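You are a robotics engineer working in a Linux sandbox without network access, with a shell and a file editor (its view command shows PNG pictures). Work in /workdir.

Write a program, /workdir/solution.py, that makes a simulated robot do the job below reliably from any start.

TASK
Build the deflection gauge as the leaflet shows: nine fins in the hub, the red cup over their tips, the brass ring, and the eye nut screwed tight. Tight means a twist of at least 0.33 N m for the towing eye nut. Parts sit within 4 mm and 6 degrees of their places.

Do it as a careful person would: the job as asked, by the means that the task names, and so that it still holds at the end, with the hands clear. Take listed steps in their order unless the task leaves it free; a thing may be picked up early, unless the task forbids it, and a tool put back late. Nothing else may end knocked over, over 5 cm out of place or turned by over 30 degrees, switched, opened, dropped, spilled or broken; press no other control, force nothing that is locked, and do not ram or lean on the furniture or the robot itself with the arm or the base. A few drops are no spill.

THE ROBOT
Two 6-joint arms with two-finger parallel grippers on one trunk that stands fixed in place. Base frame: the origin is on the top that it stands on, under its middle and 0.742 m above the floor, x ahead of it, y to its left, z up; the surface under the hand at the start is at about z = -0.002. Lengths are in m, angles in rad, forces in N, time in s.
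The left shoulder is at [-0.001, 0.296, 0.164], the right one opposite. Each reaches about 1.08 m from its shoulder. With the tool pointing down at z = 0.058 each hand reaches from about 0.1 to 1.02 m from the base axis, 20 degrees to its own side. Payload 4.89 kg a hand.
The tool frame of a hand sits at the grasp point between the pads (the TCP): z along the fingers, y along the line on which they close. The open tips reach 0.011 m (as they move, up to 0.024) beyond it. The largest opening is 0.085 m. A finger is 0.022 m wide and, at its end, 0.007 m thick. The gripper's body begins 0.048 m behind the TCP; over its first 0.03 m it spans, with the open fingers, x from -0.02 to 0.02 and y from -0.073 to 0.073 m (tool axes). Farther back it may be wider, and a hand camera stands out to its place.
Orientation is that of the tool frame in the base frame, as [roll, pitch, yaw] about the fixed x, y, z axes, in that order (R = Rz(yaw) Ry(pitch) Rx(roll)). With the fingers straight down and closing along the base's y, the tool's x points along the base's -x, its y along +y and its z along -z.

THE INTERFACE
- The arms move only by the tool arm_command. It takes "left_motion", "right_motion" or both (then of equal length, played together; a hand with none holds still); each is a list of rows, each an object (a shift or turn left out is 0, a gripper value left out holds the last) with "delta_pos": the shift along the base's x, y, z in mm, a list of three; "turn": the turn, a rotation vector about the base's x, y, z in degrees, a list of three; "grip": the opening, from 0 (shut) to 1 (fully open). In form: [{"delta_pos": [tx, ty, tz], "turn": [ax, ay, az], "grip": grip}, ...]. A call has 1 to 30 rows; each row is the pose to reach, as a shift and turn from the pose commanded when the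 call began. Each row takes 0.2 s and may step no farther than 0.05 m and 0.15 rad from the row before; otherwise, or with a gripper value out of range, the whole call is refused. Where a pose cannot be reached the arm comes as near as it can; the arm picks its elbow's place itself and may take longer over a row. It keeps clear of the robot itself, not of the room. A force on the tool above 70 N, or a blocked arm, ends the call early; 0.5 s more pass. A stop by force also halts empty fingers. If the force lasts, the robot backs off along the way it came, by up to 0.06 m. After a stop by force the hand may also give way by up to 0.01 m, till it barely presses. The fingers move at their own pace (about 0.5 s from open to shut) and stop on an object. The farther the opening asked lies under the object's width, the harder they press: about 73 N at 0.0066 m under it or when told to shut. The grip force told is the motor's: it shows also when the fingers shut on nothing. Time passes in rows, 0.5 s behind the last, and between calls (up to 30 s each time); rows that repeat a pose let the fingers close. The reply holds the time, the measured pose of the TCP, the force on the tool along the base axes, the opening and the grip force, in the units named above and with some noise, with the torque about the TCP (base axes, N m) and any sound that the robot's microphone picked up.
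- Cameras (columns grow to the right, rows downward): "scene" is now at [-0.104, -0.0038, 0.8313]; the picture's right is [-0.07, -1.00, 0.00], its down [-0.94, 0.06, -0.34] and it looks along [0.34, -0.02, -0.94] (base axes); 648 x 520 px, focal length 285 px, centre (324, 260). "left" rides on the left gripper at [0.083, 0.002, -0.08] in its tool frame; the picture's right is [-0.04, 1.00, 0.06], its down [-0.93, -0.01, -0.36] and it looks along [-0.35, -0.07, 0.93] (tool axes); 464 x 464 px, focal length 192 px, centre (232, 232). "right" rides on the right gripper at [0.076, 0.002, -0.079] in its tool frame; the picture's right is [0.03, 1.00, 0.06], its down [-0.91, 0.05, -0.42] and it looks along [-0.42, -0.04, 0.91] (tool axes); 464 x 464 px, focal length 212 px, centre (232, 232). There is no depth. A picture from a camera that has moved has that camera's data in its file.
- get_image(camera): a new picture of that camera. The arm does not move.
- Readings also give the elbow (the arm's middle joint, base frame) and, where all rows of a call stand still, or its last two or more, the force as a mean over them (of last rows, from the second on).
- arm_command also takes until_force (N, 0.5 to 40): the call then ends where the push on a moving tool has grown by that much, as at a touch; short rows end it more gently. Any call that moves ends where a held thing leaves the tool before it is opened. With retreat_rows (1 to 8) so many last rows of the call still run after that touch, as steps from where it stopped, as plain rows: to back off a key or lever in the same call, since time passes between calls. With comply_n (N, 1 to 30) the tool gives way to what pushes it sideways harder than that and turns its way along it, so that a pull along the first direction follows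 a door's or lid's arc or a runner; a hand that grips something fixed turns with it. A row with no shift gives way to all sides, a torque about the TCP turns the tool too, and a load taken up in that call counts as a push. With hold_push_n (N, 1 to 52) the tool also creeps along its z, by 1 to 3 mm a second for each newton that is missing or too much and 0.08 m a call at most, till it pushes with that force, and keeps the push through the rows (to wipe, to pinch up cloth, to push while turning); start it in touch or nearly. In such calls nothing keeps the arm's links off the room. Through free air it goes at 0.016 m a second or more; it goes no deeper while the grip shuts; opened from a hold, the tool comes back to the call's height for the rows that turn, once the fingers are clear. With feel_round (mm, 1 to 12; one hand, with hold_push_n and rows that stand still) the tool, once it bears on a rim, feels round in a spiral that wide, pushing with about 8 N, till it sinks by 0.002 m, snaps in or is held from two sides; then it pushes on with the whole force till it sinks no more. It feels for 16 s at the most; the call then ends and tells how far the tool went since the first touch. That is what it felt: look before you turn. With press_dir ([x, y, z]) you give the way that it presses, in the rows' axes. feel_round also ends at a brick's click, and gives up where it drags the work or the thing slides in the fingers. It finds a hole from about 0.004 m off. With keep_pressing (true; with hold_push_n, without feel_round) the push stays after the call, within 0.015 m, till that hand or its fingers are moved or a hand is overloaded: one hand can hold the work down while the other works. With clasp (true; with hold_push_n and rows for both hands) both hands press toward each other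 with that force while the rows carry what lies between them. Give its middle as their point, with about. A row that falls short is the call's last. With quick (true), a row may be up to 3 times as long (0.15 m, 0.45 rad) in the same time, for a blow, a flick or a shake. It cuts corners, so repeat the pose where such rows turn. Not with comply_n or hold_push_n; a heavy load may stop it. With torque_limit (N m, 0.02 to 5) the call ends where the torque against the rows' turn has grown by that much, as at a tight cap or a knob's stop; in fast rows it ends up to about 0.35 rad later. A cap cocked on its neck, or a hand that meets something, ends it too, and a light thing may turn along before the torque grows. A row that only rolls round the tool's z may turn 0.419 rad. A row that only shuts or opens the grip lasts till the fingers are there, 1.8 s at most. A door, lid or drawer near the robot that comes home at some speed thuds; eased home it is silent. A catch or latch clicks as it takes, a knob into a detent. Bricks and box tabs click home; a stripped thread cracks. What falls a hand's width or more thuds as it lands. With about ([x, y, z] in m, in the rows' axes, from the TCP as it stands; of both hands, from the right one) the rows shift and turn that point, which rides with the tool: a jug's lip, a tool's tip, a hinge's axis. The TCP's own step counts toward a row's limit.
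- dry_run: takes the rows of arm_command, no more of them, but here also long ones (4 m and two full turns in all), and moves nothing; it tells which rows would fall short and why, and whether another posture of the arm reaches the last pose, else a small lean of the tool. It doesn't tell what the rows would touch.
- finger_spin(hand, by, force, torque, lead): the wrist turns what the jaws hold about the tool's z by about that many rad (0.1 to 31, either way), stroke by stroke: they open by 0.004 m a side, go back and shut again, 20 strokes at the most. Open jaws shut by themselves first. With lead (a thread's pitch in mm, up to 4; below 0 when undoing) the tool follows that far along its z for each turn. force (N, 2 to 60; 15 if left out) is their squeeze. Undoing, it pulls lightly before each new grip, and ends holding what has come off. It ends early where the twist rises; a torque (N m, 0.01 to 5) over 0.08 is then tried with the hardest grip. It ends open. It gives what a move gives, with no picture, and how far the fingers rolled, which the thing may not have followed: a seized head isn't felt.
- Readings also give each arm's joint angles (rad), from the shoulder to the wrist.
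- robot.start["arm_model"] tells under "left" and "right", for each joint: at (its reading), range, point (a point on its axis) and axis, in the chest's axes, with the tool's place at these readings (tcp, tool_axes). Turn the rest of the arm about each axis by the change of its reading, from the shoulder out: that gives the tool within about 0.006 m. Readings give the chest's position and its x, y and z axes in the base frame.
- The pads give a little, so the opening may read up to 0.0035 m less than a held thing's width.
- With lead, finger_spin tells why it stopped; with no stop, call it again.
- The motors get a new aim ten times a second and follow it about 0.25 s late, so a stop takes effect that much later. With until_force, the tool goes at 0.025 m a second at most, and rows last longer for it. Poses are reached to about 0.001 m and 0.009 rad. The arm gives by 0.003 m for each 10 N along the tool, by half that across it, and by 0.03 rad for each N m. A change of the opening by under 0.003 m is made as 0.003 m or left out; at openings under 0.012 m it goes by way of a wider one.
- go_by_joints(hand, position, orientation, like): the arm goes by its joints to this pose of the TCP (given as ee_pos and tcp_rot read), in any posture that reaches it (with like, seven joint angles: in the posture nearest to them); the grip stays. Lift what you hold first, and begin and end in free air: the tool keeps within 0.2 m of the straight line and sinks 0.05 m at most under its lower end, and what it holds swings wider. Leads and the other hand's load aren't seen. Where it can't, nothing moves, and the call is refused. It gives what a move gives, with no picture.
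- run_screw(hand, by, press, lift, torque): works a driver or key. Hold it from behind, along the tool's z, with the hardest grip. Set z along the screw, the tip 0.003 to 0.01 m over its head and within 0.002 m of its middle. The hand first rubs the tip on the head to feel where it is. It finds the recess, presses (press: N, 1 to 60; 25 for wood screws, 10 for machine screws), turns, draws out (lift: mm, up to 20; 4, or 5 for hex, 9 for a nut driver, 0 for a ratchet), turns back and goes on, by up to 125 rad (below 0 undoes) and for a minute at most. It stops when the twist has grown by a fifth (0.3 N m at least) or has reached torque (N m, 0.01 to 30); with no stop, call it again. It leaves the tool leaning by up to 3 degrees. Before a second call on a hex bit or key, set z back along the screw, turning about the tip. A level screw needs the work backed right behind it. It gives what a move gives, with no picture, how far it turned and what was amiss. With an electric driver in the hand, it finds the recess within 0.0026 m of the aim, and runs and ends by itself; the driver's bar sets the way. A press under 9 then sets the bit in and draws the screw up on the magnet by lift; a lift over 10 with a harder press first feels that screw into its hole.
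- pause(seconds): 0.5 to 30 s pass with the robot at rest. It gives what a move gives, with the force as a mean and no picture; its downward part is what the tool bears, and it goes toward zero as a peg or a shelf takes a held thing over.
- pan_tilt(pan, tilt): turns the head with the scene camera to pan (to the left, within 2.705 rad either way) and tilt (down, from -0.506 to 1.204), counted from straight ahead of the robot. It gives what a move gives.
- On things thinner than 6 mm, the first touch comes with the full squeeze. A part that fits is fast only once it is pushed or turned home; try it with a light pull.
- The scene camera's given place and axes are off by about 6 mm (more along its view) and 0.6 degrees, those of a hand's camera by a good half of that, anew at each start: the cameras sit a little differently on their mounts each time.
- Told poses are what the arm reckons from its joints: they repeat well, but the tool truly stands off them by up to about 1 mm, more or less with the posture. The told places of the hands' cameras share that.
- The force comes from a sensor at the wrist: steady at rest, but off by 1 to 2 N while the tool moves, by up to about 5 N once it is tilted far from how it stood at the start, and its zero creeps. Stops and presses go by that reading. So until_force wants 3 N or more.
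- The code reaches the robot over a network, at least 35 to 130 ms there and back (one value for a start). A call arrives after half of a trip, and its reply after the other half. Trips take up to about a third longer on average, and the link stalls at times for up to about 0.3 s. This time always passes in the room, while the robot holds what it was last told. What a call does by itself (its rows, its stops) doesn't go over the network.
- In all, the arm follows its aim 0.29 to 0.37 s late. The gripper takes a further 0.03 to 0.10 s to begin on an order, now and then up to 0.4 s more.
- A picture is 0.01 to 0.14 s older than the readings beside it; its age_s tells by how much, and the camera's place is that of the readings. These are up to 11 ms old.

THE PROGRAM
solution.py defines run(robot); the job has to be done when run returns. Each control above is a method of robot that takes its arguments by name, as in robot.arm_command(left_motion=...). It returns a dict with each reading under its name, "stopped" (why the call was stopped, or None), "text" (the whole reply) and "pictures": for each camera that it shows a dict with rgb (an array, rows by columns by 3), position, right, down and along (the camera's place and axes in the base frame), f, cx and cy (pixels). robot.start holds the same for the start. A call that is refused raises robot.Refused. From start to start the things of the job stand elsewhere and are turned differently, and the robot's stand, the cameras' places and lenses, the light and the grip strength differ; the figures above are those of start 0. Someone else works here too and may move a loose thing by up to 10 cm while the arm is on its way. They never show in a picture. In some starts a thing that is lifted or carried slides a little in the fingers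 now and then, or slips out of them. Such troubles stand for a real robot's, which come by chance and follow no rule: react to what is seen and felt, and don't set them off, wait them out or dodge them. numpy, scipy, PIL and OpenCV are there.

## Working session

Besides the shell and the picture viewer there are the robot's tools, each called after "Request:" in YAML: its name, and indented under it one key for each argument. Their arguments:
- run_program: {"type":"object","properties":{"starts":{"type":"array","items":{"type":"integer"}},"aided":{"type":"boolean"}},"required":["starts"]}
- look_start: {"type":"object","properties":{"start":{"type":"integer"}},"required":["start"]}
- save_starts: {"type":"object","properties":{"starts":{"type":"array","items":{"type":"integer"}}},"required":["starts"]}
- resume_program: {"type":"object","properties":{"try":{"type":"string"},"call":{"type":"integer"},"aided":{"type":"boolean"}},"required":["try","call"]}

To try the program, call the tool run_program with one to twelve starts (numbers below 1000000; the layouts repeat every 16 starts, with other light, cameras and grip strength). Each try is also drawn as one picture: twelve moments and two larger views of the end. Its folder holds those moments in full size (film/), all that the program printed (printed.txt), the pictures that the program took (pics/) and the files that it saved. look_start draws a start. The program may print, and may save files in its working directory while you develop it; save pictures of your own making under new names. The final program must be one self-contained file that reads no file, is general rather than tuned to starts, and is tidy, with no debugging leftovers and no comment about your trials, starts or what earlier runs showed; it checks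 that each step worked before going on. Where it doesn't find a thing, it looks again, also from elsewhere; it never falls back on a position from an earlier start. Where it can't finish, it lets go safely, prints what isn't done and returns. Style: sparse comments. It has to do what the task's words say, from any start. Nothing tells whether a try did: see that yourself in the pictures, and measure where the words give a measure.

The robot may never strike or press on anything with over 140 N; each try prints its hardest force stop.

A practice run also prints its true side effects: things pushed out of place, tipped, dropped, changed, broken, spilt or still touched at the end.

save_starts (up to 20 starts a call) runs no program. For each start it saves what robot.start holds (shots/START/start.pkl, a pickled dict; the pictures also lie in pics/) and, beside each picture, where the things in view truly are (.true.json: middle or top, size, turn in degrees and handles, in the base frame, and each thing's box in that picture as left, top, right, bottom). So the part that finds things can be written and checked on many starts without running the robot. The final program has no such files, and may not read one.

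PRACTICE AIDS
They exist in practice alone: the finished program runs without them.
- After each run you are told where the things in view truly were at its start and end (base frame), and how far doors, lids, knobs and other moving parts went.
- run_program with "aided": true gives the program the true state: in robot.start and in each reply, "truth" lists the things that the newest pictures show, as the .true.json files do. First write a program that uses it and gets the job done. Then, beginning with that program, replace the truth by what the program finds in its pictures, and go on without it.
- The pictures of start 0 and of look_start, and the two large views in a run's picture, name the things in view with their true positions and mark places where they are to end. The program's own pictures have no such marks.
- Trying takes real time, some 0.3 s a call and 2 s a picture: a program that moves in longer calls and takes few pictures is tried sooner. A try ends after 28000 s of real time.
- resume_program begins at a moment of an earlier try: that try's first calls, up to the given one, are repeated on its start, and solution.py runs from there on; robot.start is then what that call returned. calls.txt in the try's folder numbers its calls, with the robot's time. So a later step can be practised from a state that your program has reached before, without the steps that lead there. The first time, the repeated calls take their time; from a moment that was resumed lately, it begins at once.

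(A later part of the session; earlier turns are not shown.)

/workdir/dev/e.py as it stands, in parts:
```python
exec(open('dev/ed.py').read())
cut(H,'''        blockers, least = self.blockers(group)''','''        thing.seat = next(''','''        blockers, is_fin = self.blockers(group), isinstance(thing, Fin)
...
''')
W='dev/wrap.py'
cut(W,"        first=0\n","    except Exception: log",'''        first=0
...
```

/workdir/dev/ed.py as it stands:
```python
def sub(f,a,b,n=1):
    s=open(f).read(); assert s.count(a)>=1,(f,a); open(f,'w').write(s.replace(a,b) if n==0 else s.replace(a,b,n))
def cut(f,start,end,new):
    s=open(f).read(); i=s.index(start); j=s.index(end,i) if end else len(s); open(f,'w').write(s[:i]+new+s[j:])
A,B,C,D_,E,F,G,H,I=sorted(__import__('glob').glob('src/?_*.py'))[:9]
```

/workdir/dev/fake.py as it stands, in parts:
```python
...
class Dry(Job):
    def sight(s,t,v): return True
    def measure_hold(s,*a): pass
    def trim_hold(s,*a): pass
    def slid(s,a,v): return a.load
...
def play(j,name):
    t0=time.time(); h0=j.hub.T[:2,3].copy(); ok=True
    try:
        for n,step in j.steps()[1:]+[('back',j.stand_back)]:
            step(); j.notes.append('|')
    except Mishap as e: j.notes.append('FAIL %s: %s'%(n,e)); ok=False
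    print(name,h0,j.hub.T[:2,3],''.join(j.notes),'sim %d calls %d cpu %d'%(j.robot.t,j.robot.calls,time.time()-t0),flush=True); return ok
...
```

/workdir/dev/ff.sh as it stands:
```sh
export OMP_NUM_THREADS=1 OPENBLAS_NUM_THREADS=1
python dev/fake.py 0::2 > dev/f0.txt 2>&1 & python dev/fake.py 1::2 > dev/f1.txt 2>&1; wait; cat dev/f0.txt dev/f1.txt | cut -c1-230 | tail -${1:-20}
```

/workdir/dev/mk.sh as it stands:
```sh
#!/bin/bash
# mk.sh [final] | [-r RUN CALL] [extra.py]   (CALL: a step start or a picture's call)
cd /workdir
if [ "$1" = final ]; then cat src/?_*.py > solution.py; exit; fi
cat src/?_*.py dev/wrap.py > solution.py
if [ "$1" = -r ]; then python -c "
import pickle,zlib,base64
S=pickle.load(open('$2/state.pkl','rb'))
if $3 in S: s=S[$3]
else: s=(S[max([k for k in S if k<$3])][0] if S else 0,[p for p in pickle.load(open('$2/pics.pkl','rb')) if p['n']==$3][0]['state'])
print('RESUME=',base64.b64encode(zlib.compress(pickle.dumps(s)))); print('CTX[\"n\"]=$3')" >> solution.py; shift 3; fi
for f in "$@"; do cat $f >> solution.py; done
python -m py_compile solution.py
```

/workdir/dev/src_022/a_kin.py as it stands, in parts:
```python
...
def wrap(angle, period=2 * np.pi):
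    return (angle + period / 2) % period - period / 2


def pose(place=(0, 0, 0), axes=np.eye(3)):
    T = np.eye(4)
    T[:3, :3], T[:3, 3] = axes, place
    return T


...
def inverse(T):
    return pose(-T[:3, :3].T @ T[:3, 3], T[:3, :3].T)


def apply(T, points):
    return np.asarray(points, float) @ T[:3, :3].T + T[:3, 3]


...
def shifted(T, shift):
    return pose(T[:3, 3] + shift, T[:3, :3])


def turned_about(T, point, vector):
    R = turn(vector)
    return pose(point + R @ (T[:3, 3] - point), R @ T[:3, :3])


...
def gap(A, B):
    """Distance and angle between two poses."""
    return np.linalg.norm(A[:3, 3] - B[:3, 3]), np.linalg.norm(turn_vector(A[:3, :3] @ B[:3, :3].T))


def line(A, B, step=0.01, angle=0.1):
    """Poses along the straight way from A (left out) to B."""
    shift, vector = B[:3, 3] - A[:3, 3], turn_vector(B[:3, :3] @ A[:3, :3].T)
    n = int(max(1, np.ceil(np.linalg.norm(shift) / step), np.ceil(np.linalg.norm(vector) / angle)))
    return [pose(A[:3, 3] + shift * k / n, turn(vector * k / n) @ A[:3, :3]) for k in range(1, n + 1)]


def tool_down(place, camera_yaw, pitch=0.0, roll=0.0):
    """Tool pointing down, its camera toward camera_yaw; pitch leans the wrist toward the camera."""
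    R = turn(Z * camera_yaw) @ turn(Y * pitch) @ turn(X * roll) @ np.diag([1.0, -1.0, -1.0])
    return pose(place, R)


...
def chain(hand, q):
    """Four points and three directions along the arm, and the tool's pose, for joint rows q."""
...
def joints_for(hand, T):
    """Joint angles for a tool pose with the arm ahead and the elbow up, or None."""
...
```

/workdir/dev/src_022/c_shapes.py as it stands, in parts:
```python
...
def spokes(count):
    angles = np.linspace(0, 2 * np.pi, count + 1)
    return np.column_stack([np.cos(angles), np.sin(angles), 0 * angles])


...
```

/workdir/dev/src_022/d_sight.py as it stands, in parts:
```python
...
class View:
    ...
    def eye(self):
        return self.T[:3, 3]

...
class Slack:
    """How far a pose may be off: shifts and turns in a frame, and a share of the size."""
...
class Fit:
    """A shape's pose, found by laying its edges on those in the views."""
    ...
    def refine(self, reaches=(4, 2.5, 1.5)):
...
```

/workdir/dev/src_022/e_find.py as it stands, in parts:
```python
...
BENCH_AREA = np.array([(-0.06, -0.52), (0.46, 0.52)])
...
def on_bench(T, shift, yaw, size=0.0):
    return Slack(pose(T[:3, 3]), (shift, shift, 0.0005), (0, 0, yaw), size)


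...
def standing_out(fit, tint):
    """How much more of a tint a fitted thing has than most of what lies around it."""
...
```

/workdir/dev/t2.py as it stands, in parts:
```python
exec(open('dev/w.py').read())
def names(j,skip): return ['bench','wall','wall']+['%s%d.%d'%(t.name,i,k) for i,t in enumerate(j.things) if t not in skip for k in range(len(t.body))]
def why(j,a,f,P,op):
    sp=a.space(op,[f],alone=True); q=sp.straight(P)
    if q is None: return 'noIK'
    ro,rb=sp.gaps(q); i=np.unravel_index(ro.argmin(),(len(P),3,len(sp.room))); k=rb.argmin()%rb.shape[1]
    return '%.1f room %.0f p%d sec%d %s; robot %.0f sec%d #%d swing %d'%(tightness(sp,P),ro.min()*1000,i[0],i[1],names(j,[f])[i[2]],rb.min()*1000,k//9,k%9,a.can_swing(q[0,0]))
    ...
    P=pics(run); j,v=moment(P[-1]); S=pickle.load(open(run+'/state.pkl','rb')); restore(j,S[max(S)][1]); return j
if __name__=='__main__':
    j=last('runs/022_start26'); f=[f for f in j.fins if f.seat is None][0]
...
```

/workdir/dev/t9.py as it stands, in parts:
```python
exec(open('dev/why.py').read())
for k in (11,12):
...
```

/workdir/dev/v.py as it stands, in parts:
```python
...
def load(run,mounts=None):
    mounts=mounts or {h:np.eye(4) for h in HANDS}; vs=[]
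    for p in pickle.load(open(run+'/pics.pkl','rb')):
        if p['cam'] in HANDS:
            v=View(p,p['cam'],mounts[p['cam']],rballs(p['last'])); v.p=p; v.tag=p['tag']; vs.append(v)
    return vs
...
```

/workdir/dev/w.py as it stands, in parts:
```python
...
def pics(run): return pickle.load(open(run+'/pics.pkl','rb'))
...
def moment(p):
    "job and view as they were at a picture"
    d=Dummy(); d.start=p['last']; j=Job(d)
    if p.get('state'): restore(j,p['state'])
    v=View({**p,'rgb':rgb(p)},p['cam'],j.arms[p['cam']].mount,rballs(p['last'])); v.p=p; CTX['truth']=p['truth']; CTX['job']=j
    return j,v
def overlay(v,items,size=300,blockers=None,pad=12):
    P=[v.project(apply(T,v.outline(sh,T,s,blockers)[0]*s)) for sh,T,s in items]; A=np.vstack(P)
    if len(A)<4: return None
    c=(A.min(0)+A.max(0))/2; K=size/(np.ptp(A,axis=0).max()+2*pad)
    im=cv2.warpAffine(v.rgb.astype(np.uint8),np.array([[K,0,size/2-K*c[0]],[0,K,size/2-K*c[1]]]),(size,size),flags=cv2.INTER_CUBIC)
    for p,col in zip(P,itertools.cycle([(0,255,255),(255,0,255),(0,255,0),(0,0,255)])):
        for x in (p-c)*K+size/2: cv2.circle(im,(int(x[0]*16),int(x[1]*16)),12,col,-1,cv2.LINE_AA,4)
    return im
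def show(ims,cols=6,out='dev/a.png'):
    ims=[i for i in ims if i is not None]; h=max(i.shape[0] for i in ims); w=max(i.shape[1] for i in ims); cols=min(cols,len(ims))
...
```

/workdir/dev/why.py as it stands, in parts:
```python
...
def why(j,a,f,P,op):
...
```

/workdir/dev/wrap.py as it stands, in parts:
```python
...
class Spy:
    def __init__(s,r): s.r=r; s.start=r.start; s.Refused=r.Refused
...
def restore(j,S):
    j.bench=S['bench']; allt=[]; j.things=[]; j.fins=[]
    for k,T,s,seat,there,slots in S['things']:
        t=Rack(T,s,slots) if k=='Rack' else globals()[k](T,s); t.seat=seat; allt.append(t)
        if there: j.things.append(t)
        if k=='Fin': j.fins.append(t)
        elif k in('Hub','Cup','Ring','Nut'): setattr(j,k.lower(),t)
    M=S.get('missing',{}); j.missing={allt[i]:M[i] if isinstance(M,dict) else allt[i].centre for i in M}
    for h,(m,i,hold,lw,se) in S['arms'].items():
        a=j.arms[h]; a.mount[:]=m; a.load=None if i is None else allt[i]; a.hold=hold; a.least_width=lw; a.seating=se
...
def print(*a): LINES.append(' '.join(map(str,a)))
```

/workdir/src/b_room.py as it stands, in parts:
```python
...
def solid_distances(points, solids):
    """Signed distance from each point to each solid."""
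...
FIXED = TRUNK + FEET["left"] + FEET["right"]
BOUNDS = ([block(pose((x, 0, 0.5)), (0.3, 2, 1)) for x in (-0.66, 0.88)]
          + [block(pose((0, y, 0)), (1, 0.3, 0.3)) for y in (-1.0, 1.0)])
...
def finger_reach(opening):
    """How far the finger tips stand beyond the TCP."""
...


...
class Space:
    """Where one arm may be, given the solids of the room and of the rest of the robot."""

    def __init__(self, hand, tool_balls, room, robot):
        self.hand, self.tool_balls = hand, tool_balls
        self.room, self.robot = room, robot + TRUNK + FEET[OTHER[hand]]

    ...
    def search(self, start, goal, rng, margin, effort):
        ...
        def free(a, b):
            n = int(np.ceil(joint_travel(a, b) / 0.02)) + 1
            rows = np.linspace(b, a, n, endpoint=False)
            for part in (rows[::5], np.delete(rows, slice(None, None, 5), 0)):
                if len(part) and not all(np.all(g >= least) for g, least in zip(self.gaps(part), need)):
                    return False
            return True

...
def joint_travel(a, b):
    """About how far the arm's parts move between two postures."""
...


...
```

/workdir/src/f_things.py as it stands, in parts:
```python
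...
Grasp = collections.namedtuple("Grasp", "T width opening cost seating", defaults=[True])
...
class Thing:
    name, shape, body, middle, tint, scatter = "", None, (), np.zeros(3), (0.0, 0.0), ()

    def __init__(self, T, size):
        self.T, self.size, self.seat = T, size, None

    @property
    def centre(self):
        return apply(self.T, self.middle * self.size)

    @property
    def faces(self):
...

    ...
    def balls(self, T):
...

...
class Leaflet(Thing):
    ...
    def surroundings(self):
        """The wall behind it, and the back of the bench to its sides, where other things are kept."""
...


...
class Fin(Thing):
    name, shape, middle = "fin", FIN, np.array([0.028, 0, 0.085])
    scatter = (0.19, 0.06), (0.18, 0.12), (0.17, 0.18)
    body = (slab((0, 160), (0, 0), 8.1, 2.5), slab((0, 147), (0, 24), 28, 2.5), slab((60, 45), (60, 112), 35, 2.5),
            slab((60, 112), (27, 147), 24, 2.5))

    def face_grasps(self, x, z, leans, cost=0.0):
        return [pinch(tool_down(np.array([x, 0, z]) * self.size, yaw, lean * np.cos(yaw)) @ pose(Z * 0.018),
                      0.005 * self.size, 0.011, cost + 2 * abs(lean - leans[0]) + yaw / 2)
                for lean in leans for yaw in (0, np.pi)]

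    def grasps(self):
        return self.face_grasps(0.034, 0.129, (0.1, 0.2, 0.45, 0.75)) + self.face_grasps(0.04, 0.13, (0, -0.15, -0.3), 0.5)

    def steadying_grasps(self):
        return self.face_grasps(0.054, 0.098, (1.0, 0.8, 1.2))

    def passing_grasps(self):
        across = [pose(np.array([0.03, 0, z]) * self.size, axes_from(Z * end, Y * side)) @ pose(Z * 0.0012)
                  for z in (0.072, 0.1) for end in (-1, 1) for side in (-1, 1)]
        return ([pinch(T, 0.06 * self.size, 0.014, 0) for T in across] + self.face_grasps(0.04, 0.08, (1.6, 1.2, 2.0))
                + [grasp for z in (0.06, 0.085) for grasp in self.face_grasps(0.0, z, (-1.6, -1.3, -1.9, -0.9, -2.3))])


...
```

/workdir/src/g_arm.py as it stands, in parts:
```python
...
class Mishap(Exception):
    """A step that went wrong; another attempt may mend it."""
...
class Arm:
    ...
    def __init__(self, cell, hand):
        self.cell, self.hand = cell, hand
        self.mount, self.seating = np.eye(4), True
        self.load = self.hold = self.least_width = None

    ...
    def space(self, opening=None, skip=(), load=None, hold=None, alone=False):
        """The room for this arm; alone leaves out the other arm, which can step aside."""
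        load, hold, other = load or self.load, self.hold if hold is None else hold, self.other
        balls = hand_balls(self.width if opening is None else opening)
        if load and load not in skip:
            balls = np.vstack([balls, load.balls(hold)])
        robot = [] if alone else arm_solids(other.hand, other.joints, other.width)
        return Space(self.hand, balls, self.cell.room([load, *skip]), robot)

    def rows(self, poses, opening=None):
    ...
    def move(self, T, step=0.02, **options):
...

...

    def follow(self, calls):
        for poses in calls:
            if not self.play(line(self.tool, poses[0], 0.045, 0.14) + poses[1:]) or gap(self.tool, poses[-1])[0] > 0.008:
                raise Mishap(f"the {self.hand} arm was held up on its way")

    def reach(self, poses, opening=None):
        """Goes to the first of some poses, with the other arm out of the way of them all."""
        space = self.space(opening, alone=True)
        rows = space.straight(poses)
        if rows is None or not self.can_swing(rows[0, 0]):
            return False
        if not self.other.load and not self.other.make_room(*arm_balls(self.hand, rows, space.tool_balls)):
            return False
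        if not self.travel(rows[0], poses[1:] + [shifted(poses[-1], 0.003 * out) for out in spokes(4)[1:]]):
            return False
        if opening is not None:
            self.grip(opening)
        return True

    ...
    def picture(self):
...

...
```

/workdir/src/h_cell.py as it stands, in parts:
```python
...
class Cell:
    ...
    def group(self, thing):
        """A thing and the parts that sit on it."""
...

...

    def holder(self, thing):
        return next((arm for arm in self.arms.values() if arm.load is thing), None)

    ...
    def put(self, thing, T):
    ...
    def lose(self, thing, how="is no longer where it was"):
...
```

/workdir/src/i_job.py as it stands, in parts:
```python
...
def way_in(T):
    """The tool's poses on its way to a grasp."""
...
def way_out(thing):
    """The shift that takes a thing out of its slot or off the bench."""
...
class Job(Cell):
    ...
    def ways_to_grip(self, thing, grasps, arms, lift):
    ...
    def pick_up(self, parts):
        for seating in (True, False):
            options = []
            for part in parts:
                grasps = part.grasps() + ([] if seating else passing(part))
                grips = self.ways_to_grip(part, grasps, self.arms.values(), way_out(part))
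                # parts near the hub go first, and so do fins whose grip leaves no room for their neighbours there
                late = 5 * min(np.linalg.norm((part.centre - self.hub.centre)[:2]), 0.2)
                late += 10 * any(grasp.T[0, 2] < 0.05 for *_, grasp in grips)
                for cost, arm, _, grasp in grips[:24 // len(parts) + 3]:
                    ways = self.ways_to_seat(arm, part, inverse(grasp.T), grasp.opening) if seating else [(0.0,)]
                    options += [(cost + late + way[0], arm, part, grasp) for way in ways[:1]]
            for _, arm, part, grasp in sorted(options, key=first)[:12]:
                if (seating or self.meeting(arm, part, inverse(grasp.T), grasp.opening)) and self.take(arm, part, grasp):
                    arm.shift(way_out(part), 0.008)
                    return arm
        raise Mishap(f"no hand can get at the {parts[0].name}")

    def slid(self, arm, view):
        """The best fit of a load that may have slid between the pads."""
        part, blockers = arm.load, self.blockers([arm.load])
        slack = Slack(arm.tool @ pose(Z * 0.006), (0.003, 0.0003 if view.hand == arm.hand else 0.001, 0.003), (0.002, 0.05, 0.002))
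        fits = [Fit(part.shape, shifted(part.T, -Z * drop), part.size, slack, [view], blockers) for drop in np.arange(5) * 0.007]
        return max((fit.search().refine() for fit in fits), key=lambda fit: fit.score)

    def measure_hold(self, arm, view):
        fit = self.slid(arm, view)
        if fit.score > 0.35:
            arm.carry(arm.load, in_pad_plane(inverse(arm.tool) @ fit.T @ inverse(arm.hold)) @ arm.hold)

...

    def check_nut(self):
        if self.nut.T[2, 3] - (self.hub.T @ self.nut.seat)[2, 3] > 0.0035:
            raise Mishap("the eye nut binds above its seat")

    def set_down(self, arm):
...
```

View /workdir/dev/a.png

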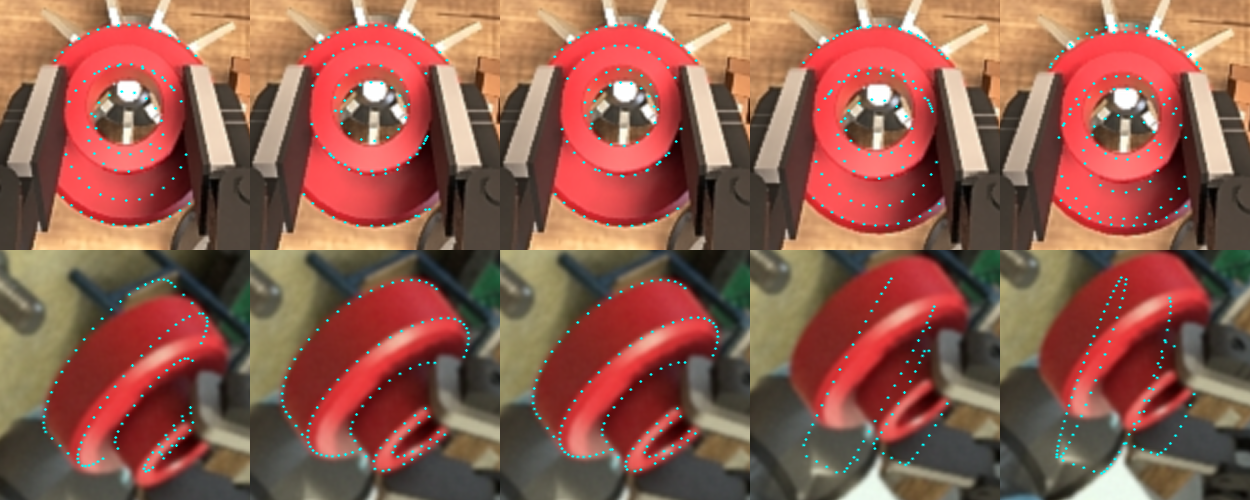

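```bash
cd /workdir && export OMP_NUM_THREADS=1 OPENBLAS_NUM_THREADS=1 && cat > dev/p1.py <<'EOF'
exec(open('dev/ed.py').read())
cut(I,'    def slid(self','    def measure_hold','''    def slid(self, arm, view):
        """The best fit of a load that may have slid or swung between the pads."""
        part, blockers, pads = arm.load, self.blockers([arm.load]), arm.tool @ pose(Z * 0.01)
        slack = Slack(pads, (0.003, 0.0003 if view.hand == arm.hand else 0.001, 0.003), (0.002, 0.06, 0.002))
        guesses = [shifted(part.T, -Z * drop) for drop in np.arange(5) * 0.007]
        guesses += [turned_about(T, pads[:3, 3], pads[:3, 1] * swing)
                    for T in guesses[:3:2] for swing in (-0.4, -0.2, 0.2, 0.4)]
        fits = [Fit(part.shape, T, part.size, slack, [view], blockers).search().refine() for T in guesses]
        return max(fits, key=lambda fit: fit.score - 0.15 * gap(fit.T, part.T)[1])

''')
sub(I,'''        raise Mishap(f"no hand can get at the {parts[0].name}")
''','''        self.drag(min(parts, key=lambda part: part.upright))

    def way_into_open(self, part):
        """The free shift along the bench that leaves a hand the most room above a part."""
        solids, points = self.solids(self.group(part)) + FIXED, part.balls(part.T)[:, :3]
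        middle, options = BENCH_AREA.mean(0), [(-1.0, 0 * Z)]
        for shift in np.vstack([spokes(16)[1:] * length for length in (0.03, 0.06, 0.09)]):
            gaps = solid_distances(points + np.linspace(0, 1, 10)[:, None, None] * shift, solids).min((1, 2))
            out = [np.linalg.norm(place[:2] - middle) for place in (part.centre, part.centre + shift)]
            if out[1] < max(out[0], 0.15) and gaps.min() >= min(gaps[0] - 0.001, 0.004):
                room = solid_distances(part.centre + shift + np.outer((0, 0.1, 0.2), Z), solids).min(1) + (0.05, 0, 0)
                options.append((room.min() - 0.1 * out[1], shift))
        return max(options, key=first)[1]

    def drag(self, part):
        """Draws a part that no hand can grip out of its corner, with the shut finger tips pressed onto it."""
        shift, top = self.way_into_open(part), part.faces[..., 2].max()
        touches = [Grasp(inverse(part.T) @ tool_down((x, y, top + 0.011 * abs(pitch)), yaw, pitch)
                         @ pose(-Z * finger_reach(0)), 0, 0, 2 * abs(pitch) + k)
                   for k, (x, y, _) in enumerate(apply(part.T, np.multiply(part.press_points, part.size)))
                   for pitch in (0, 0.4, -0.4, 0.8, -0.8) for yaw in np.arange(12) * np.pi / 6]
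        for _, arm, _, touch in self.ways_to_grip(part, touches, self.free_arms(), shift)[:12 * shift.any()]:
            poses = way_in(part.T @ touch.T)
            if arm.reach(poses + [shifted(poses[-1], shift)], 0.0):
                arm.move(shifted(poses[-1], Z * 0.01), 0.01)
                arm.shift(-Z * 0.025, 0.002, until_force=4)
                arm.shift(shift, 0.004, hold_push_n=8, press_dir=[0, 0, -1])
                arm.move(way_in(arm.tool)[0], 0.01)
                self.put(part, shifted(part.T, shift))
                self.lose(part, "had to be drawn into the open")
        raise Mishap(f"no hand can get at the {part.name}")
''')
sub(H,'''    def holder(self, thing):''','''    def free_arms(self):
        return [arm for arm in self.arms.values() if not arm.load]

    def holder(self, thing):''')
sub(I,'self.ways_to_grip(part, grasps, self.arms.values(), way_out(part))','self.ways_to_grip(part, grasps, self.free_arms(), way_out(part))')
sub(F,'''np.zeros(3), (0.0, 0.0), ()
''','''np.zeros(3), (0.0, 0.0), ()
    press_points = [(0, 0, 0.007)]
''')
sub(F,'''    scatter = (0.19, 0.06), (0.18, 0.12), (0.17, 0.18)
''','''    scatter = (0.19, 0.06), (0.18, 0.12), (0.17, 0.18)
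    press_points = (0.028, 0, 0.085), (0.02, 0, 0.13), (0.02, 0, 0.04), (0.009, 0, 0.01)
''')
sub(G,'''        self.mount, self.seating = np.eye(4), True
''','''        self.mount, self.seating, self.blocked = np.eye(4), True, []
''')
sub(G,'''        return Space(self.hand, balls, self.cell.room([load, *skip]), robot)''','''        return Space(self.hand, balls, self.cell.room([load, *skip]), robot, self.blocked)''')
sub(G,'''                raise Mishap(f"the {self.hand} arm was held up on its way")''','''                k = np.argmin([np.dot(gap(self.tool, T), (1, 0.2)) for T in poses])
                self.blocked += [q for q in (joints_for(self.hand, T) for T in poses[k + 1:k + 4]) if q is not None]
                self.play(line(self.tool, poses[k], 0.045, 0.14) + poses[max(k - 3, 0):k][::-1])
                raise Mishap(f"the {self.hand} arm was held up on its way")''')
sub(B,'''    def __init__(self, hand, tool_balls, room, robot):
        self.hand, self.tool_balls = hand, tool_balls
''','''    def __init__(self, hand, tool_balls, room, robot, blocked=()):
        self.hand, self.tool_balls, self.blocked = hand, tool_balls, blocked
''')
sub(B,'''            for part in (rows[::5]''','''            for shunned in self.blocked:
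                if min(joint_travel(q, shunned) for q in rows) < min(0.1, joint_travel(start, shunned) - 0.002):
                    return False
            for part in (rows[::5]''')
sub(I,'''    def check_nut(self):
''','''    def check_nut(self):
        arm = self.holder(self.nut)
        self.measure_hold(arm, arm.picture())
''')
sub('dev/wrap.py',"    j.bench=S['bench']; allt=[]","    j.bench=S['bench']; j.bounds=BOUNDS+[x for k,T,s,*_ in S['things'] if k=='Leaflet' for x in Leaflet(T,s).surroundings()]; allt=[]")
sub('dev/fake.py',"        if k=='Fin': j.fins.append(t)","        if k=='Leaflet': j.bounds=BOUNDS+t.surroundings()\n        if k=='Fin': j.fins.append(t)")
sub('dev/why.py',"['bench','wall','wall']","['bench']+['bound%d'%k for k in range(len(j.bounds))]")
sub('dev/t2.py',"['bench','wall','wall']","['bench']+['bound%d'%k for k in range(len(j.bounds))]")
EOF
python dev/p1.py; time bash dev/ff.sh
```

```text
0 [0.188 0.033] [0.188 0.033] |L|L0.2|L0.2|L0.2|L0.2|L0.2|L0.5|R0.2|R0.2|R|L|L-0.2RL||| sim 437 calls 189 cpu 18
18 [0.193 0.017] [0.193 0.017] |L|L0.2|L0.2|L0.2|L0.2|L0.2|R0.2|R0.2|R0.2|R0.4|L|L-0.2RL||| sim 434 calls 185 cpu 17
4 [0.13  0.126] [0.13  0.126] |R|R0.2|L0.2|L0.5|L0.2|R0.5|R0.2|R1.6|RL0.5|R|R|L-0.2RL||| sim 435 calls 194 cpu 17
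6 [0.208 0.123] [0.208 0.123] |L|L0.2|R0.7|R0.2|R0.2|R0.2|R|L0.5|L0.2|L0.4|L0.4|R-0.2LR||| sim 425 calls 184 cpu 16
8 [ 0.114 -0.026] [0.18 0.06] R|R|R0.2|L0.2|R0.2|R0.2|R0.2|R0.2|R0.2|R|L0.4|R|L-0.2RL0.4||| sim 451 calls 196 cpu 17
10 [ 0.128 -0.007] [ 0.19 -0.01] L|L|L0.2|L0.7|L0.5|L0.2|L0.2|L0.2|R0.7|R0.2|R0.4|L|L0.8RL||| sim 446 calls 194 cpu 17
13 [0.214 0.123] [0.2  0.11] L|R0.8|R1.1|R0.2|R0.2|R0.5|R|R0.5|R0.2|R|R|R|R-0.2LR||| sim 404 calls 179 cpu 13
15 [0.133 0.015] [0.18 0.02] L|L|L0.2|L0.2|L0.2|L|R0.5|R0.2|R0.2|R0.2|R0.4|L|L0.0RL||| sim 414 calls 192 cpu 16
1 [0.158 0.007] [0.19 0.01] L|L|L0.7|L0.7|L0.2|L0.7|L|R0.2|R0.2|R0.2|R|L|L0.2RL||| sim 439 calls 199 cpu 16
3 [0.148 0.101] [0.148 0.101] |R|R0.2|R0.2|R0.2|L0.2|L0.5|L0.2|L0.2|R0.5|R|L|L-0.2RL0.4||| sim 417 calls 188 cpu 16
5 [ 0.126 -0.011] [0.19 0.03] L|L|L0.2|L0.2|L0.2|L0.2|L0.5|L0.2|L0.2|R|R|R0.4|LRL||| sim 453 calls 200 cpu 15
7 [0.092 0.191] [0.15 0.11] L|L|L0.7|L0.7|R0.7|R0.7|L0.2|L0.2|L0.7|L2.3|R|R|R-0.2LR||| sim 452 calls 194 cpu 14
9 [ 0.112 -0.002] [ 0.18 -0.06] L|L|L0.5|L0.2|L0.2|R0.2|R0.2|L0.2|L0.2|L0.5|R|R|L0.5RL||| sim 420 calls 189 cpu 17
11 [0.148 0.043] [0.18 0.04] L|L|L0.2|L0.2|L0.2|L0.2|L0.2|R0.2|R0.2|R0.5|L|L0.4|R0.1LR||| sim 401 calls 189 cpu 16
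14 [0.184 0.006] [0.19 0.01] L|L|L0.2|L0.2|L0.5|L0.2|L0.2|R0.2|R0.2|R0.2|R|L|R-0.2LR||| sim 434 calls 193 cpu 17
real	2m17.228s
user	3m58.369s
sys	0m0.826s
```

```bash
cd /workdir && cat > dev/p1.py <<'EOF'
exec(open('dev/ed.py').read())
cut(G,'    def follow(self','    def reach(self','''    def follow(self, calls):
        """Plays a planned way; where something unseen blocks it, backs off and shuns that spot from then on."""
        for poses in calls:
            way = [self.tool] + line(self.tool, poses[0], 0.045, 0.14) + poses[1:]
            if not self.play(way[1:]) or gap(self.tool, way[-1])[0] > 0.008:
                k = max(1, np.argmin([np.dot(gap(self.tool, T), (1, 0.2)) for T in way]))
                self.blocked += [q for q in (joints_for(self.hand, T) for T in way[k:k + 4]) if q is not None]
                self.move(way[max(k - 2, 0)])
                raise Mishap(f"the {self.hand} arm was held up on its way")

''')
EOF
python dev/p1.py; grep STEP runs/022_start25/log.txt | tail -2; bash dev/mk.sh -r runs/022_start25 $(grep "STEP tight" runs/022_start25/log.txt | awk '{print $1}'); tail -3 runs/022_start25/calls.txt; grep -c . runs/022_start25/calls.txt
```

```text
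 336  672.4 STEP the brass ring cpu 62
 356  714.2 STEP tightening the eye nut cpu 64
380 740.1 s dry_run
381 740.2 s dry_run
382 742.0 s arm_command
382
```

Request:
resume_program:
  try: "022_start25"
  call: 356
  aided: true

```text
start 25: the program ran to its end; ended at 1037 s after 169 calls; force stops 0; side effects: none; picture: runs/025_start25/film.png
truly, at the start (base frame, m): gauge hub and shaft middle [0.113, 0.0, 0.096], turned 178.0 degrees; gauge fin middle [0.246, -0.368, 0.079], turned 178.0 degrees; gauge fin middle [0.247, -0.328, 0.079], turned 178.0 degrees; gauge fin middle [0.248, -0.288, 0.079], turned 178.0 degrees; gauge fin middle [0.249, -0.248, 0.079], turned 178.0 degrees; gauge fin middle [0.25, -0.207, 0.079], turned -179.0 degrees; gauge fin middle [0.198, 0.042, 0.079], turned -172.0 degrees; gauge fin middle [0.193, 0.082, 0.079], turned -172.0 degrees; gauge fin middle [0.187, 0.121, 0.079], turned -172.0 degrees; gauge fin middle [0.182, 0.161, 0.079], turned -172.0 degrees; red fin cup middle [0.011, 0.207, 0.012], turned 173.0 degrees; brass thrust ring middle [-0.022, -0.152, 0.003], turned 87.0 degrees; leaflet middle [0.481, -0.038, 0.132], turned -94.0 degrees; duct tape middle [0.581, -0.453, 0.023], turned -69.0 degrees; wooden fin holder middle [0.204, 0.103, 0.013], turned 98.0 degrees; wooden fin holder middle [0.262, -0.288, 0.013], turned 88.0 degrees
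truly, at the end (base frame, m): gauge hub and shaft middle [0.179, -0.059, 0.096], turned 179.0 degrees; gauge fin middle [0.181, -0.018, 0.079], turned 88.0 degrees; gauge fin middle [0.22, -0.055, 0.079], turned 9.0 degrees; gauge fin middle [0.164, -0.098, 0.079], turned -111.0 degrees; gauge fin middle [0.145, -0.081, 0.079], turned -151.0 degrees; gauge fin middle [0.154, -0.028, 0.079], turned 129.0 degrees; gauge fin middle [0.138, -0.053, 0.079], turned 169.0 degrees; gauge fin middle [0.193, -0.099, 0.079], turned -71.0 degrees; gauge fin middle [0.214, -0.082, 0.079], turned -31.0 degrees; red fin cup middle [0.18, -0.059, 0.158], turned 49.0 degrees; brass thrust ring middle [0.18, -0.059, 0.177], turned 32.0 degrees; towing eye nut middle [0.145, -0.312, 0.007], turned 120.0 degrees; wooden fin holder middle [0.262, -0.288, 0.013], turned 88.0 degrees
Trouble: the eye nut had to be drawn into the open.
Trouble: the fingers did not get hold of the eye nut.
Trouble: the eye nut had to be drawn into the open.
Trouble: the eye nut is nowhere to be seen.
Trouble: the fingers did not get hold of the eye nut.
Trouble: the eye nut had to be drawn into the open.  521 1032.9 FAILED tightening the eye nut
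```

```bash
cd /workdir && cut -c1-250 runs/025_start25/log.txt | head -70
```

```text
 356  714.3 STEP tightening the eye nut cpu 0
 357  714.3    DRY left hand would fall short: row 12, 13, 14, 15, 16, 17 (row 12: the arm would meet the robot's body; short by 0.012 m and 0.0 rad; no clear posture reaches the last pose from here)
 357  714.3  take left eye nut False cost 0.45 [ 0.1483 -0.3093  0.0066] w 46.7/26.7 F [-0.6 -0.1  0.1] 0.3
 358  714.3    DRY left hand would fall short: row 11, 12, 13, 14, 15, 16 (row 11: the arm would meet the robot's body; short by 0.021 m and 0.0 rad; no clear posture reaches the last pose from here; it does with the tool turned by [0.122, 0.506, -0
 358  714.3  take left eye nut False cost 0.20 [ 0.1483 -0.3093  0.0066] w 46.7/26.7 F [-0.6 -0.1  0.1] 0.3
 359  714.3    DRY left hand would fall short: row 11, 12, 13, 14, 15, 16 (row 11: the arm would meet the robot's body; short by 0.025 m and 0.0 rad; no clear posture reaches the last pose from here; it does with the tool turned by [-0.122, 0.227, 0
 359  714.3  take left eye nut False cost 0.45 [ 0.1483 -0.3093  0.0066] w 46.7/26.7 F [-0.6 -0.1  0.1] 0.3
 360  714.3    DRY left hand would fall short: row 9, 10, 11, 12, 13, 14, 15, 16 (row 9: the arm would meet the other arm; short by 0.009 m and 0.035 rad; no clear posture reaches the last pose from here)
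 360  714.3  take left eye nut False cost 0.75 [ 0.1483 -0.3093  0.0066] w 46.7/26.7 F [-0.6 -0.1  0.1] 0.3
 366  729.1    NOTE the left forearm leant on something, up to 76 N | hardest press of base, trunk or arm so far: 75 N | stops so far: 1 | stopped in row 14 (left hand): the arm was blocked (forearm on something outside); the commanded pose is now th
 367  733.2    NOTE hardest press of base, trunk or arm so far: 75 N | stops so far: 1
Trouble: the eye nut had to be drawn into the open.
 369  735.6    NOTE hardest press of base, trunk or arm so far: 75 N | stops so far: 1
 371  738.5    NOTE hardest press of base, trunk or arm so far: 75 N | stops so far: 1
 372  741.0   look left [ 0.2207 -0.1912  0.2723]
 374  741.0    NOTE hardest press of base, trunk or arm so far: 75 N | stops so far: 1
 375  745.4    NOTE hardest press of base, trunk or arm so far: 75 N | stops so far: 1
 376  749.4   look left [ 0.076  -0.3075  0.2727]
 378  749.4    NOTE hardest press of base, trunk or arm so far: 75 N | stops so far: 1
 379  753.4   look left [ 0.2922 -0.3477  0.2238]
 379  753.4   find eye nut True worth 0.41 [ 0.1503 -0.3102  0.0065] pic 2 TRUE-own [-0.9 -1.3  1.1] tilt 103/102
 381  753.4    NOTE hardest press of base, trunk or arm so far: 75 N | stops so far: 1
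 382  758.8   look left [ 0.2509 -0.3776  0.1421]
 384  758.8    NOTE hardest press of base, trunk or arm so far: 75 N | stops so far: 1
 385  760.7    NOTE hardest press of base, trunk or arm so far: 75 N | stops so far: 1
 386  765.3    NOTE hardest press of base, trunk or arm so far: 75 N | stops so far: 1
 387  766.9   look left [ 0.0873 -0.3149  0.1772]
 387  766.9   find eye nut True worth 0.41 [ 0.1494 -0.3093  0.0063] pic 4 TRUE-own [-0.6 -0.3  1.4] tilt 103/102
 389  766.9    NOTE hardest press of base, trunk or arm so far: 75 N | stops so far: 1
 390  773.5    NOTE hardest press of base, trunk or arm so far: 75 N | stops so far: 1
 391  779.5    NOTE hardest press of base, trunk or arm so far: 75 N | stops so far: 1
 392  780.9    NOTE hardest press of base, trunk or arm so far: 75 N | stops so far: 1
 393  782.9   sight eye nut True worth 0.37 pic 5 score 0.44 n 85 [-0.1 -0.3 -0.6] [-0.3 -0.   0.1] TRUE-own [-0.6 -0.1  2. ] tilt 103/102
 394  782.9    NOTE hardest press of base, trunk or arm so far: 75 N | stops so far: 1
 395  784.8    NOTE left hand out of reach, approached as far as the arm can: row 4 (row 4: the arm would meet the robot's body; short by 0.005 m and 0.0 rad) | hardest press of base, trunk or arm so far: 75 N | stops so far: 1
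 396  786.4    NOTE hardest press of base, trunk or arm so far: 75 N | stops so far: 1
 397  788.2    NOTE hardest press of base, trunk or arm so far: 75 N | stops so far: 1
 398  790.0    NOTE hardest press of base, trunk or arm so far: 75 N | stops so far: 1
Trouble: the fingers did not get hold of the eye nut.
 399  791.8    DRY left hand would fall short: row 4, 5, 6, 7, 8, 9 (row 4: the arm would meet the robot's body; short by 0.011 m and 0.0 rad; no clear posture reaches the last pose from here)
 399  791.8  take left eye nut False cost 0.45 [ 0.1488 -0.3094  0.0063] w 40.7/26.7 F [-1.   0.  -0.5] 0.0
 400  791.8    DRY left hand would fall short: row 4, 5, 6, 7, 8, 9 (row 4: the arm would meet the robot's body; short by 0.024 m and 0.0 rad; no clear posture reaches the last pose from here)
 400  791.8  take left eye nut False cost 0.20 [ 0.1488 -0.3094  0.0063] w 40.7/26.7 F [-1.   0.  -0.5] 0.0
 400  791.8  take left eye nut False cost 0.05 [ 0.1488 -0.3094  0.0063] w 40.7/26.7 F [-1.   0.  -0.5] 0.0
 401  791.8    DRY left hand would fall short: row 6, 7, 8, 9, 10, 11, 12 (row 6: the arm would meet the other arm; short by 0.008 m and 0.0 rad; no clear posture reaches the last pose from here; it does with the tool turned by [-0.209, 0.454, 0.122
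 401  791.8  take left eye nut False cost 0.45 [ 0.1488 -0.3094  0.0063] w 40.7/26.7 F [-1.   0.  -0.5] 0.0
 402  791.8    DRY left hand would fall short: row 4, 5, 6, 7, 8, 9, 10 (row 4: the arm would meet the other arm; short by 0.025 m and 0.017 rad; no clear posture reaches the last pose from here)
 402  791.8  take left eye nut False cost 0.75 [ 0.1488 -0.3094  0.0063] w 40.7/26.7 F [-1.   0.  -0.5] 0.0
 404  791.8    NOTE hardest press of base, trunk or arm so far: 75 N | stops so far: 1
 405  799.9    NOTE hardest press of base, trunk or arm so far: 75 N | stops so far: 1
 406  801.9    NOTE hardest press of base, trunk or arm so far: 75 N | stops so far: 1
 407  804.3    NOTE hardest press of base, trunk or arm so far: 75 N | stops so far: 1
 408  807.1    NOTE the left forearm leant on something, up to 78 N | hardest press of base, trunk or arm so far: 76 N | stops so far: 2 | stopped in row 14 (left hand): the arm was blocked (forearm on something outside); the commanded pose is now th
 409  811.2    NOTE hardest press of base, trunk or arm so far: 76 N | stops so far: 2
Trouble: the eye nut had to be drawn into the open.
 411  813.6    NOTE hardest press of base, trunk or arm so far: 76 N | stops so far: 2
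 413  816.5    NOTE hardest press of base, trunk or arm so far: 76 N | stops so far: 2
 414  819.0   look left [ 0.2218 -0.1927  0.2725]
 416  819.0    NOTE hardest press of base, trunk or arm so far: 76 N | stops so far: 2
 417  823.4    NOTE hardest press of base, trunk or arm so far: 76 N | stops so far: 2
 418  827.4   look left [ 0.0757 -0.3072  0.2728]
 420  827.4    NOTE hardest press of base, trunk or arm so far: 76 N | stops so far: 2
 421  831.4   look left [ 0.2927 -0.348   0.2231]
 421  831.4   find eye nut False worth 0.36 [ 0.1488 -0.2494  0.0063] pic 8 TRUE-own [ -6.9  52.6 -26. ] tilt 103/102
 421  831.4   look left None
 421  831.4   look right None
 421  831.4   look left None
 421  831.4   look right None
 421  831.4   find eye nut False worth 0.38 [ 0.1488 -0.2494  0.0063] pic 8 TRUE-own [ -6.9  52.6 -26. ] tilt 103/102
 423  831.4    NOTE hardest press of base, trunk or arm so far: 76 N | stops so far: 2
```

View /workdir/runs/025_start25/film.png

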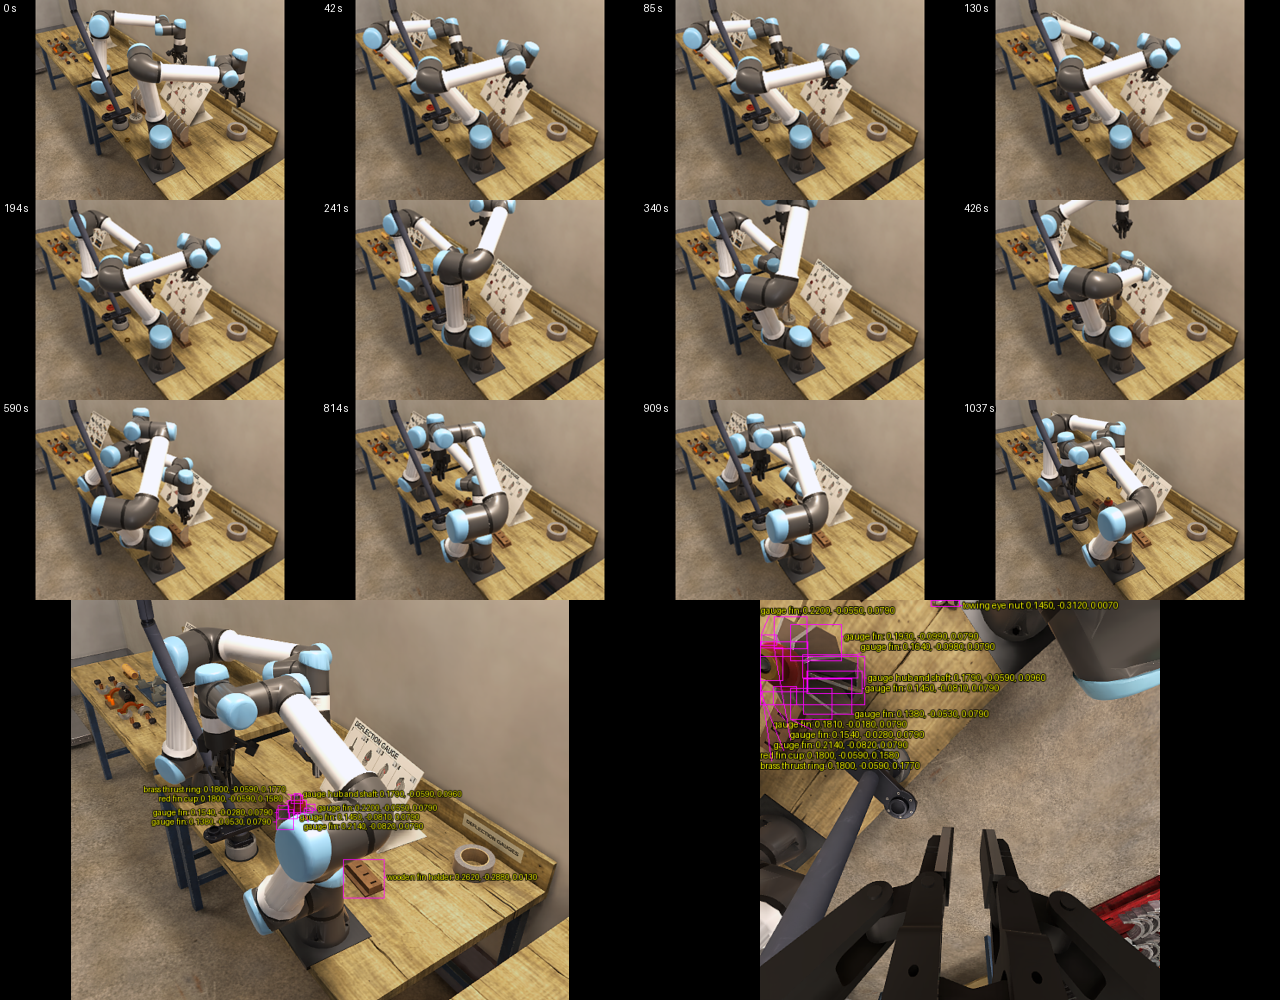

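```bash
cd /workdir && export OMP_NUM_THREADS=1 OPENBLAS_NUM_THREADS=1 && cat > dev/t4.py <<'EOF'
exec(open('dev/t2.py').read().replace('__main__','x'))
P=pics('runs/022_start25'); j,v=moment([p for p in P if p['n']<=356][-1]); S=pickle.load(open('runs/022_start25/state.pkl','rb')); restore(j,S[356][1])
part=j.nut; self=j
shift, top = self.way_into_open(part), part.faces[..., 2].max(); print(shift,top)
touches = [Grasp(inverse(part.T) @ tool_down((x, y, top + 0.011 * abs(pitch)), yaw, pitch)
                         @ pose(-Z * finger_reach(0)), 0, 0, 2 * abs(pitch) + k)
                   for k, (x, y, _) in enumerate(apply(part.T, np.multiply(part.press_points, part.size)))
                   for pitch in (0, 0.4, -0.4, 0.8, -0.8) for yaw in np.arange(12) * np.pi / 6]
for c, arm, _, touch in self.ways_to_grip(part, touches, self.free_arms(), shift)[:3]:
    T=part.T@touch.T; print(c,arm.hand,touch.cost,T[:3,3],T[:3,0],T[:3,2]); 
    for U in (T,shifted(T,shift),shifted(T,shift-Z*.025)):
        q=joints_for(arm.hand,U); print(q, chain(arm.hand,q)[0][0,1:4].ravel(), why(j,arm,part,[U],0))
EOF
python dev/t4.py; sed -n 360,368p runs/025_start25/calls.txt; ls runs/025_start25/film
```

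```text
[0.   0.06 0.  ] 0.027130963412301166
1.0966960784007787 left 0.8 [ 0.1297 -0.3151  0.0539] [ 0.4605  0.7977 -0.3894] [-0.1947 -0.3372 -0.9211]
[ 1.1907  0.641   1.632   2.5289  1.2599 -0.8634] [ 0.1543  0.184   0.5046  0.2653 -0.0939  0.2514  0.1768 -0.2335  0.2768] 0.2 room 30 p0 sec2 bench; robot 29 sec2 #6 swing 1
[ 1.1531  0.5328  1.8245  2.6012  1.2506 -0.9017] [ 0.1476  0.2227  0.5301  0.2599 -0.0304  0.2526  0.1768 -0.1735  0.2768] 0.0 room 13 p0 sec1 hub12.2; robot 82 sec2 #6 swing 1
[ 1.1531  0.5771  1.8363  2.6573  1.2506 -0.9017] [ 0.1541  0.2081  0.5202  0.2599 -0.0304  0.2276  0.1768 -0.1735  0.2518] inf room -12 p0 sec1 hub12.2; robot 66 sec1 #2 swing 1
1.1223882180436018 left 0.8 [ 0.1331 -0.3185  0.0539] [ 0.7977  0.4605 -0.3894] [-0.3372 -0.1947 -0.9211]
[ 1.1603  0.6914  1.4734  2.2126  1.1735 -1.4481] [ 0.1681  0.1715  0.4914  0.2978 -0.1263  0.272   0.2147 -0.2714  0.2768] 0.2 room 30 p0 sec2 bench; robot 29 sec2 #6 swing 1
[ 1.1228  0.5763  1.6754  2.2837  1.172  -1.4887] [ 0.1603  0.2112  0.5203  0.2922 -0.0633  0.2736  0.2147 -0.2114  0.2768] 0.0 room 30 p0 sec2 bench; robot 82 sec2 #6 swing 1
[ 1.1228  0.6148  1.6901  2.3369  1.172  -1.4887] [ 0.1662  0.199   0.5112  0.2922 -0.0633  0.2486  0.2147 -0.2114  0.2518] 0.0 room 5 p0 sec2 bench; robot 81 sec2 #6 swing 1
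1.1568749776310265 left 0.8 [ 0.1344 -0.3232  0.0539] [ 0.9211  0.     -0.3894] [-0.3894 -0.     -0.9211]
[ 1.1709  0.7822  1.2442  1.8633  1.2039 -2.001 ] [ 0.1766  0.1441  0.4655  0.3136 -0.1802  0.293   0.2286 -0.3232  0.2768] 0.2 room 30 p0 sec2 bench; robot 28 sec2 #5 swing 1
[ 1.1372  0.656   1.4697  1.95    1.2096 -2.0365] [ 0.1689  0.1847  0.5008  0.3089 -0.1176  0.2942  0.2286 -0.2632  0.2768] 0.0 room 30 p0 sec2 bench; robot 63 sec2 #5 swing 1
[ 1.1372  0.6884  1.4875  2.0001  1.2096 -2.0365] [ 0.1734  0.175   0.4922  0.3089 -0.1176  0.2692  0.2286 -0.2632  0.2518] 0.0 room 5 p0 sec2 bench; robot 58 sec2 #6 swing 1
360 719.1 s dry_run
361 719.4 s dry_run
362 722.0 s arm_command
363 724.0 s arm_command
364 726.4 s arm_command
365 729.1 s arm_command
366 733.2 s arm_command
367 735.6 s arm_command
368 735.7 s dry_run
00_0s.png
01_42s.png
02_85s.png
03_130s.png
04_194s.png
05_241s.png
06_340s.png
07_426s.png
08_590s.png
09_814s.png
10_909s.png
11_1037s.png
```

```bash
cd /workdir && export OMP_NUM_THREADS=1 OPENBLAS_NUM_THREADS=1 && cat > dev/t4.py <<'EOF'
exec(open('dev/w.py').read())
P=pics('runs/025_start25'); ims=[]
T=moment(P[5])[0].nut.T
for k in range(12):
    j,v=moment(P[k]); n=j.nut; n.T=T
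    f=Fit(n.shape,T,n.size,on_bench(pose(n.centre),.002,.05),[v],j.blockers([n])).search((2,1)).refine()
    print(k,'%.2f %d %.2f'%(f.score,f.count,standing_out(f,n.tint)),'grain %.3f'%v.grain); ims.append(overlay(v,[(n.shape,f.T,n.size)],300,pad=18))
show(ims,4)
EOF
python dev/t4.py
```

```text
0 0.44 71 -0.03 grain 0.082
1 0.39 100 0.15 grain 0.086
2 0.42 84 -0.09 grain 0.081
3 0.56 89 -0.08 grain 0.067
4 0.58 113 0.20 grain 0.071
5 0.44 85 -0.07 grain 0.064
6 0.44 74 -0.06 grain 0.082
7 0.36 102 0.13 grain 0.086
8 0.43 85 -0.09 grain 0.082
9 0.34 50 0.16 grain 0.086
10 0.00 0 0.00 grain 0.092
11 0.44 83 0.05 grain 0.069
```

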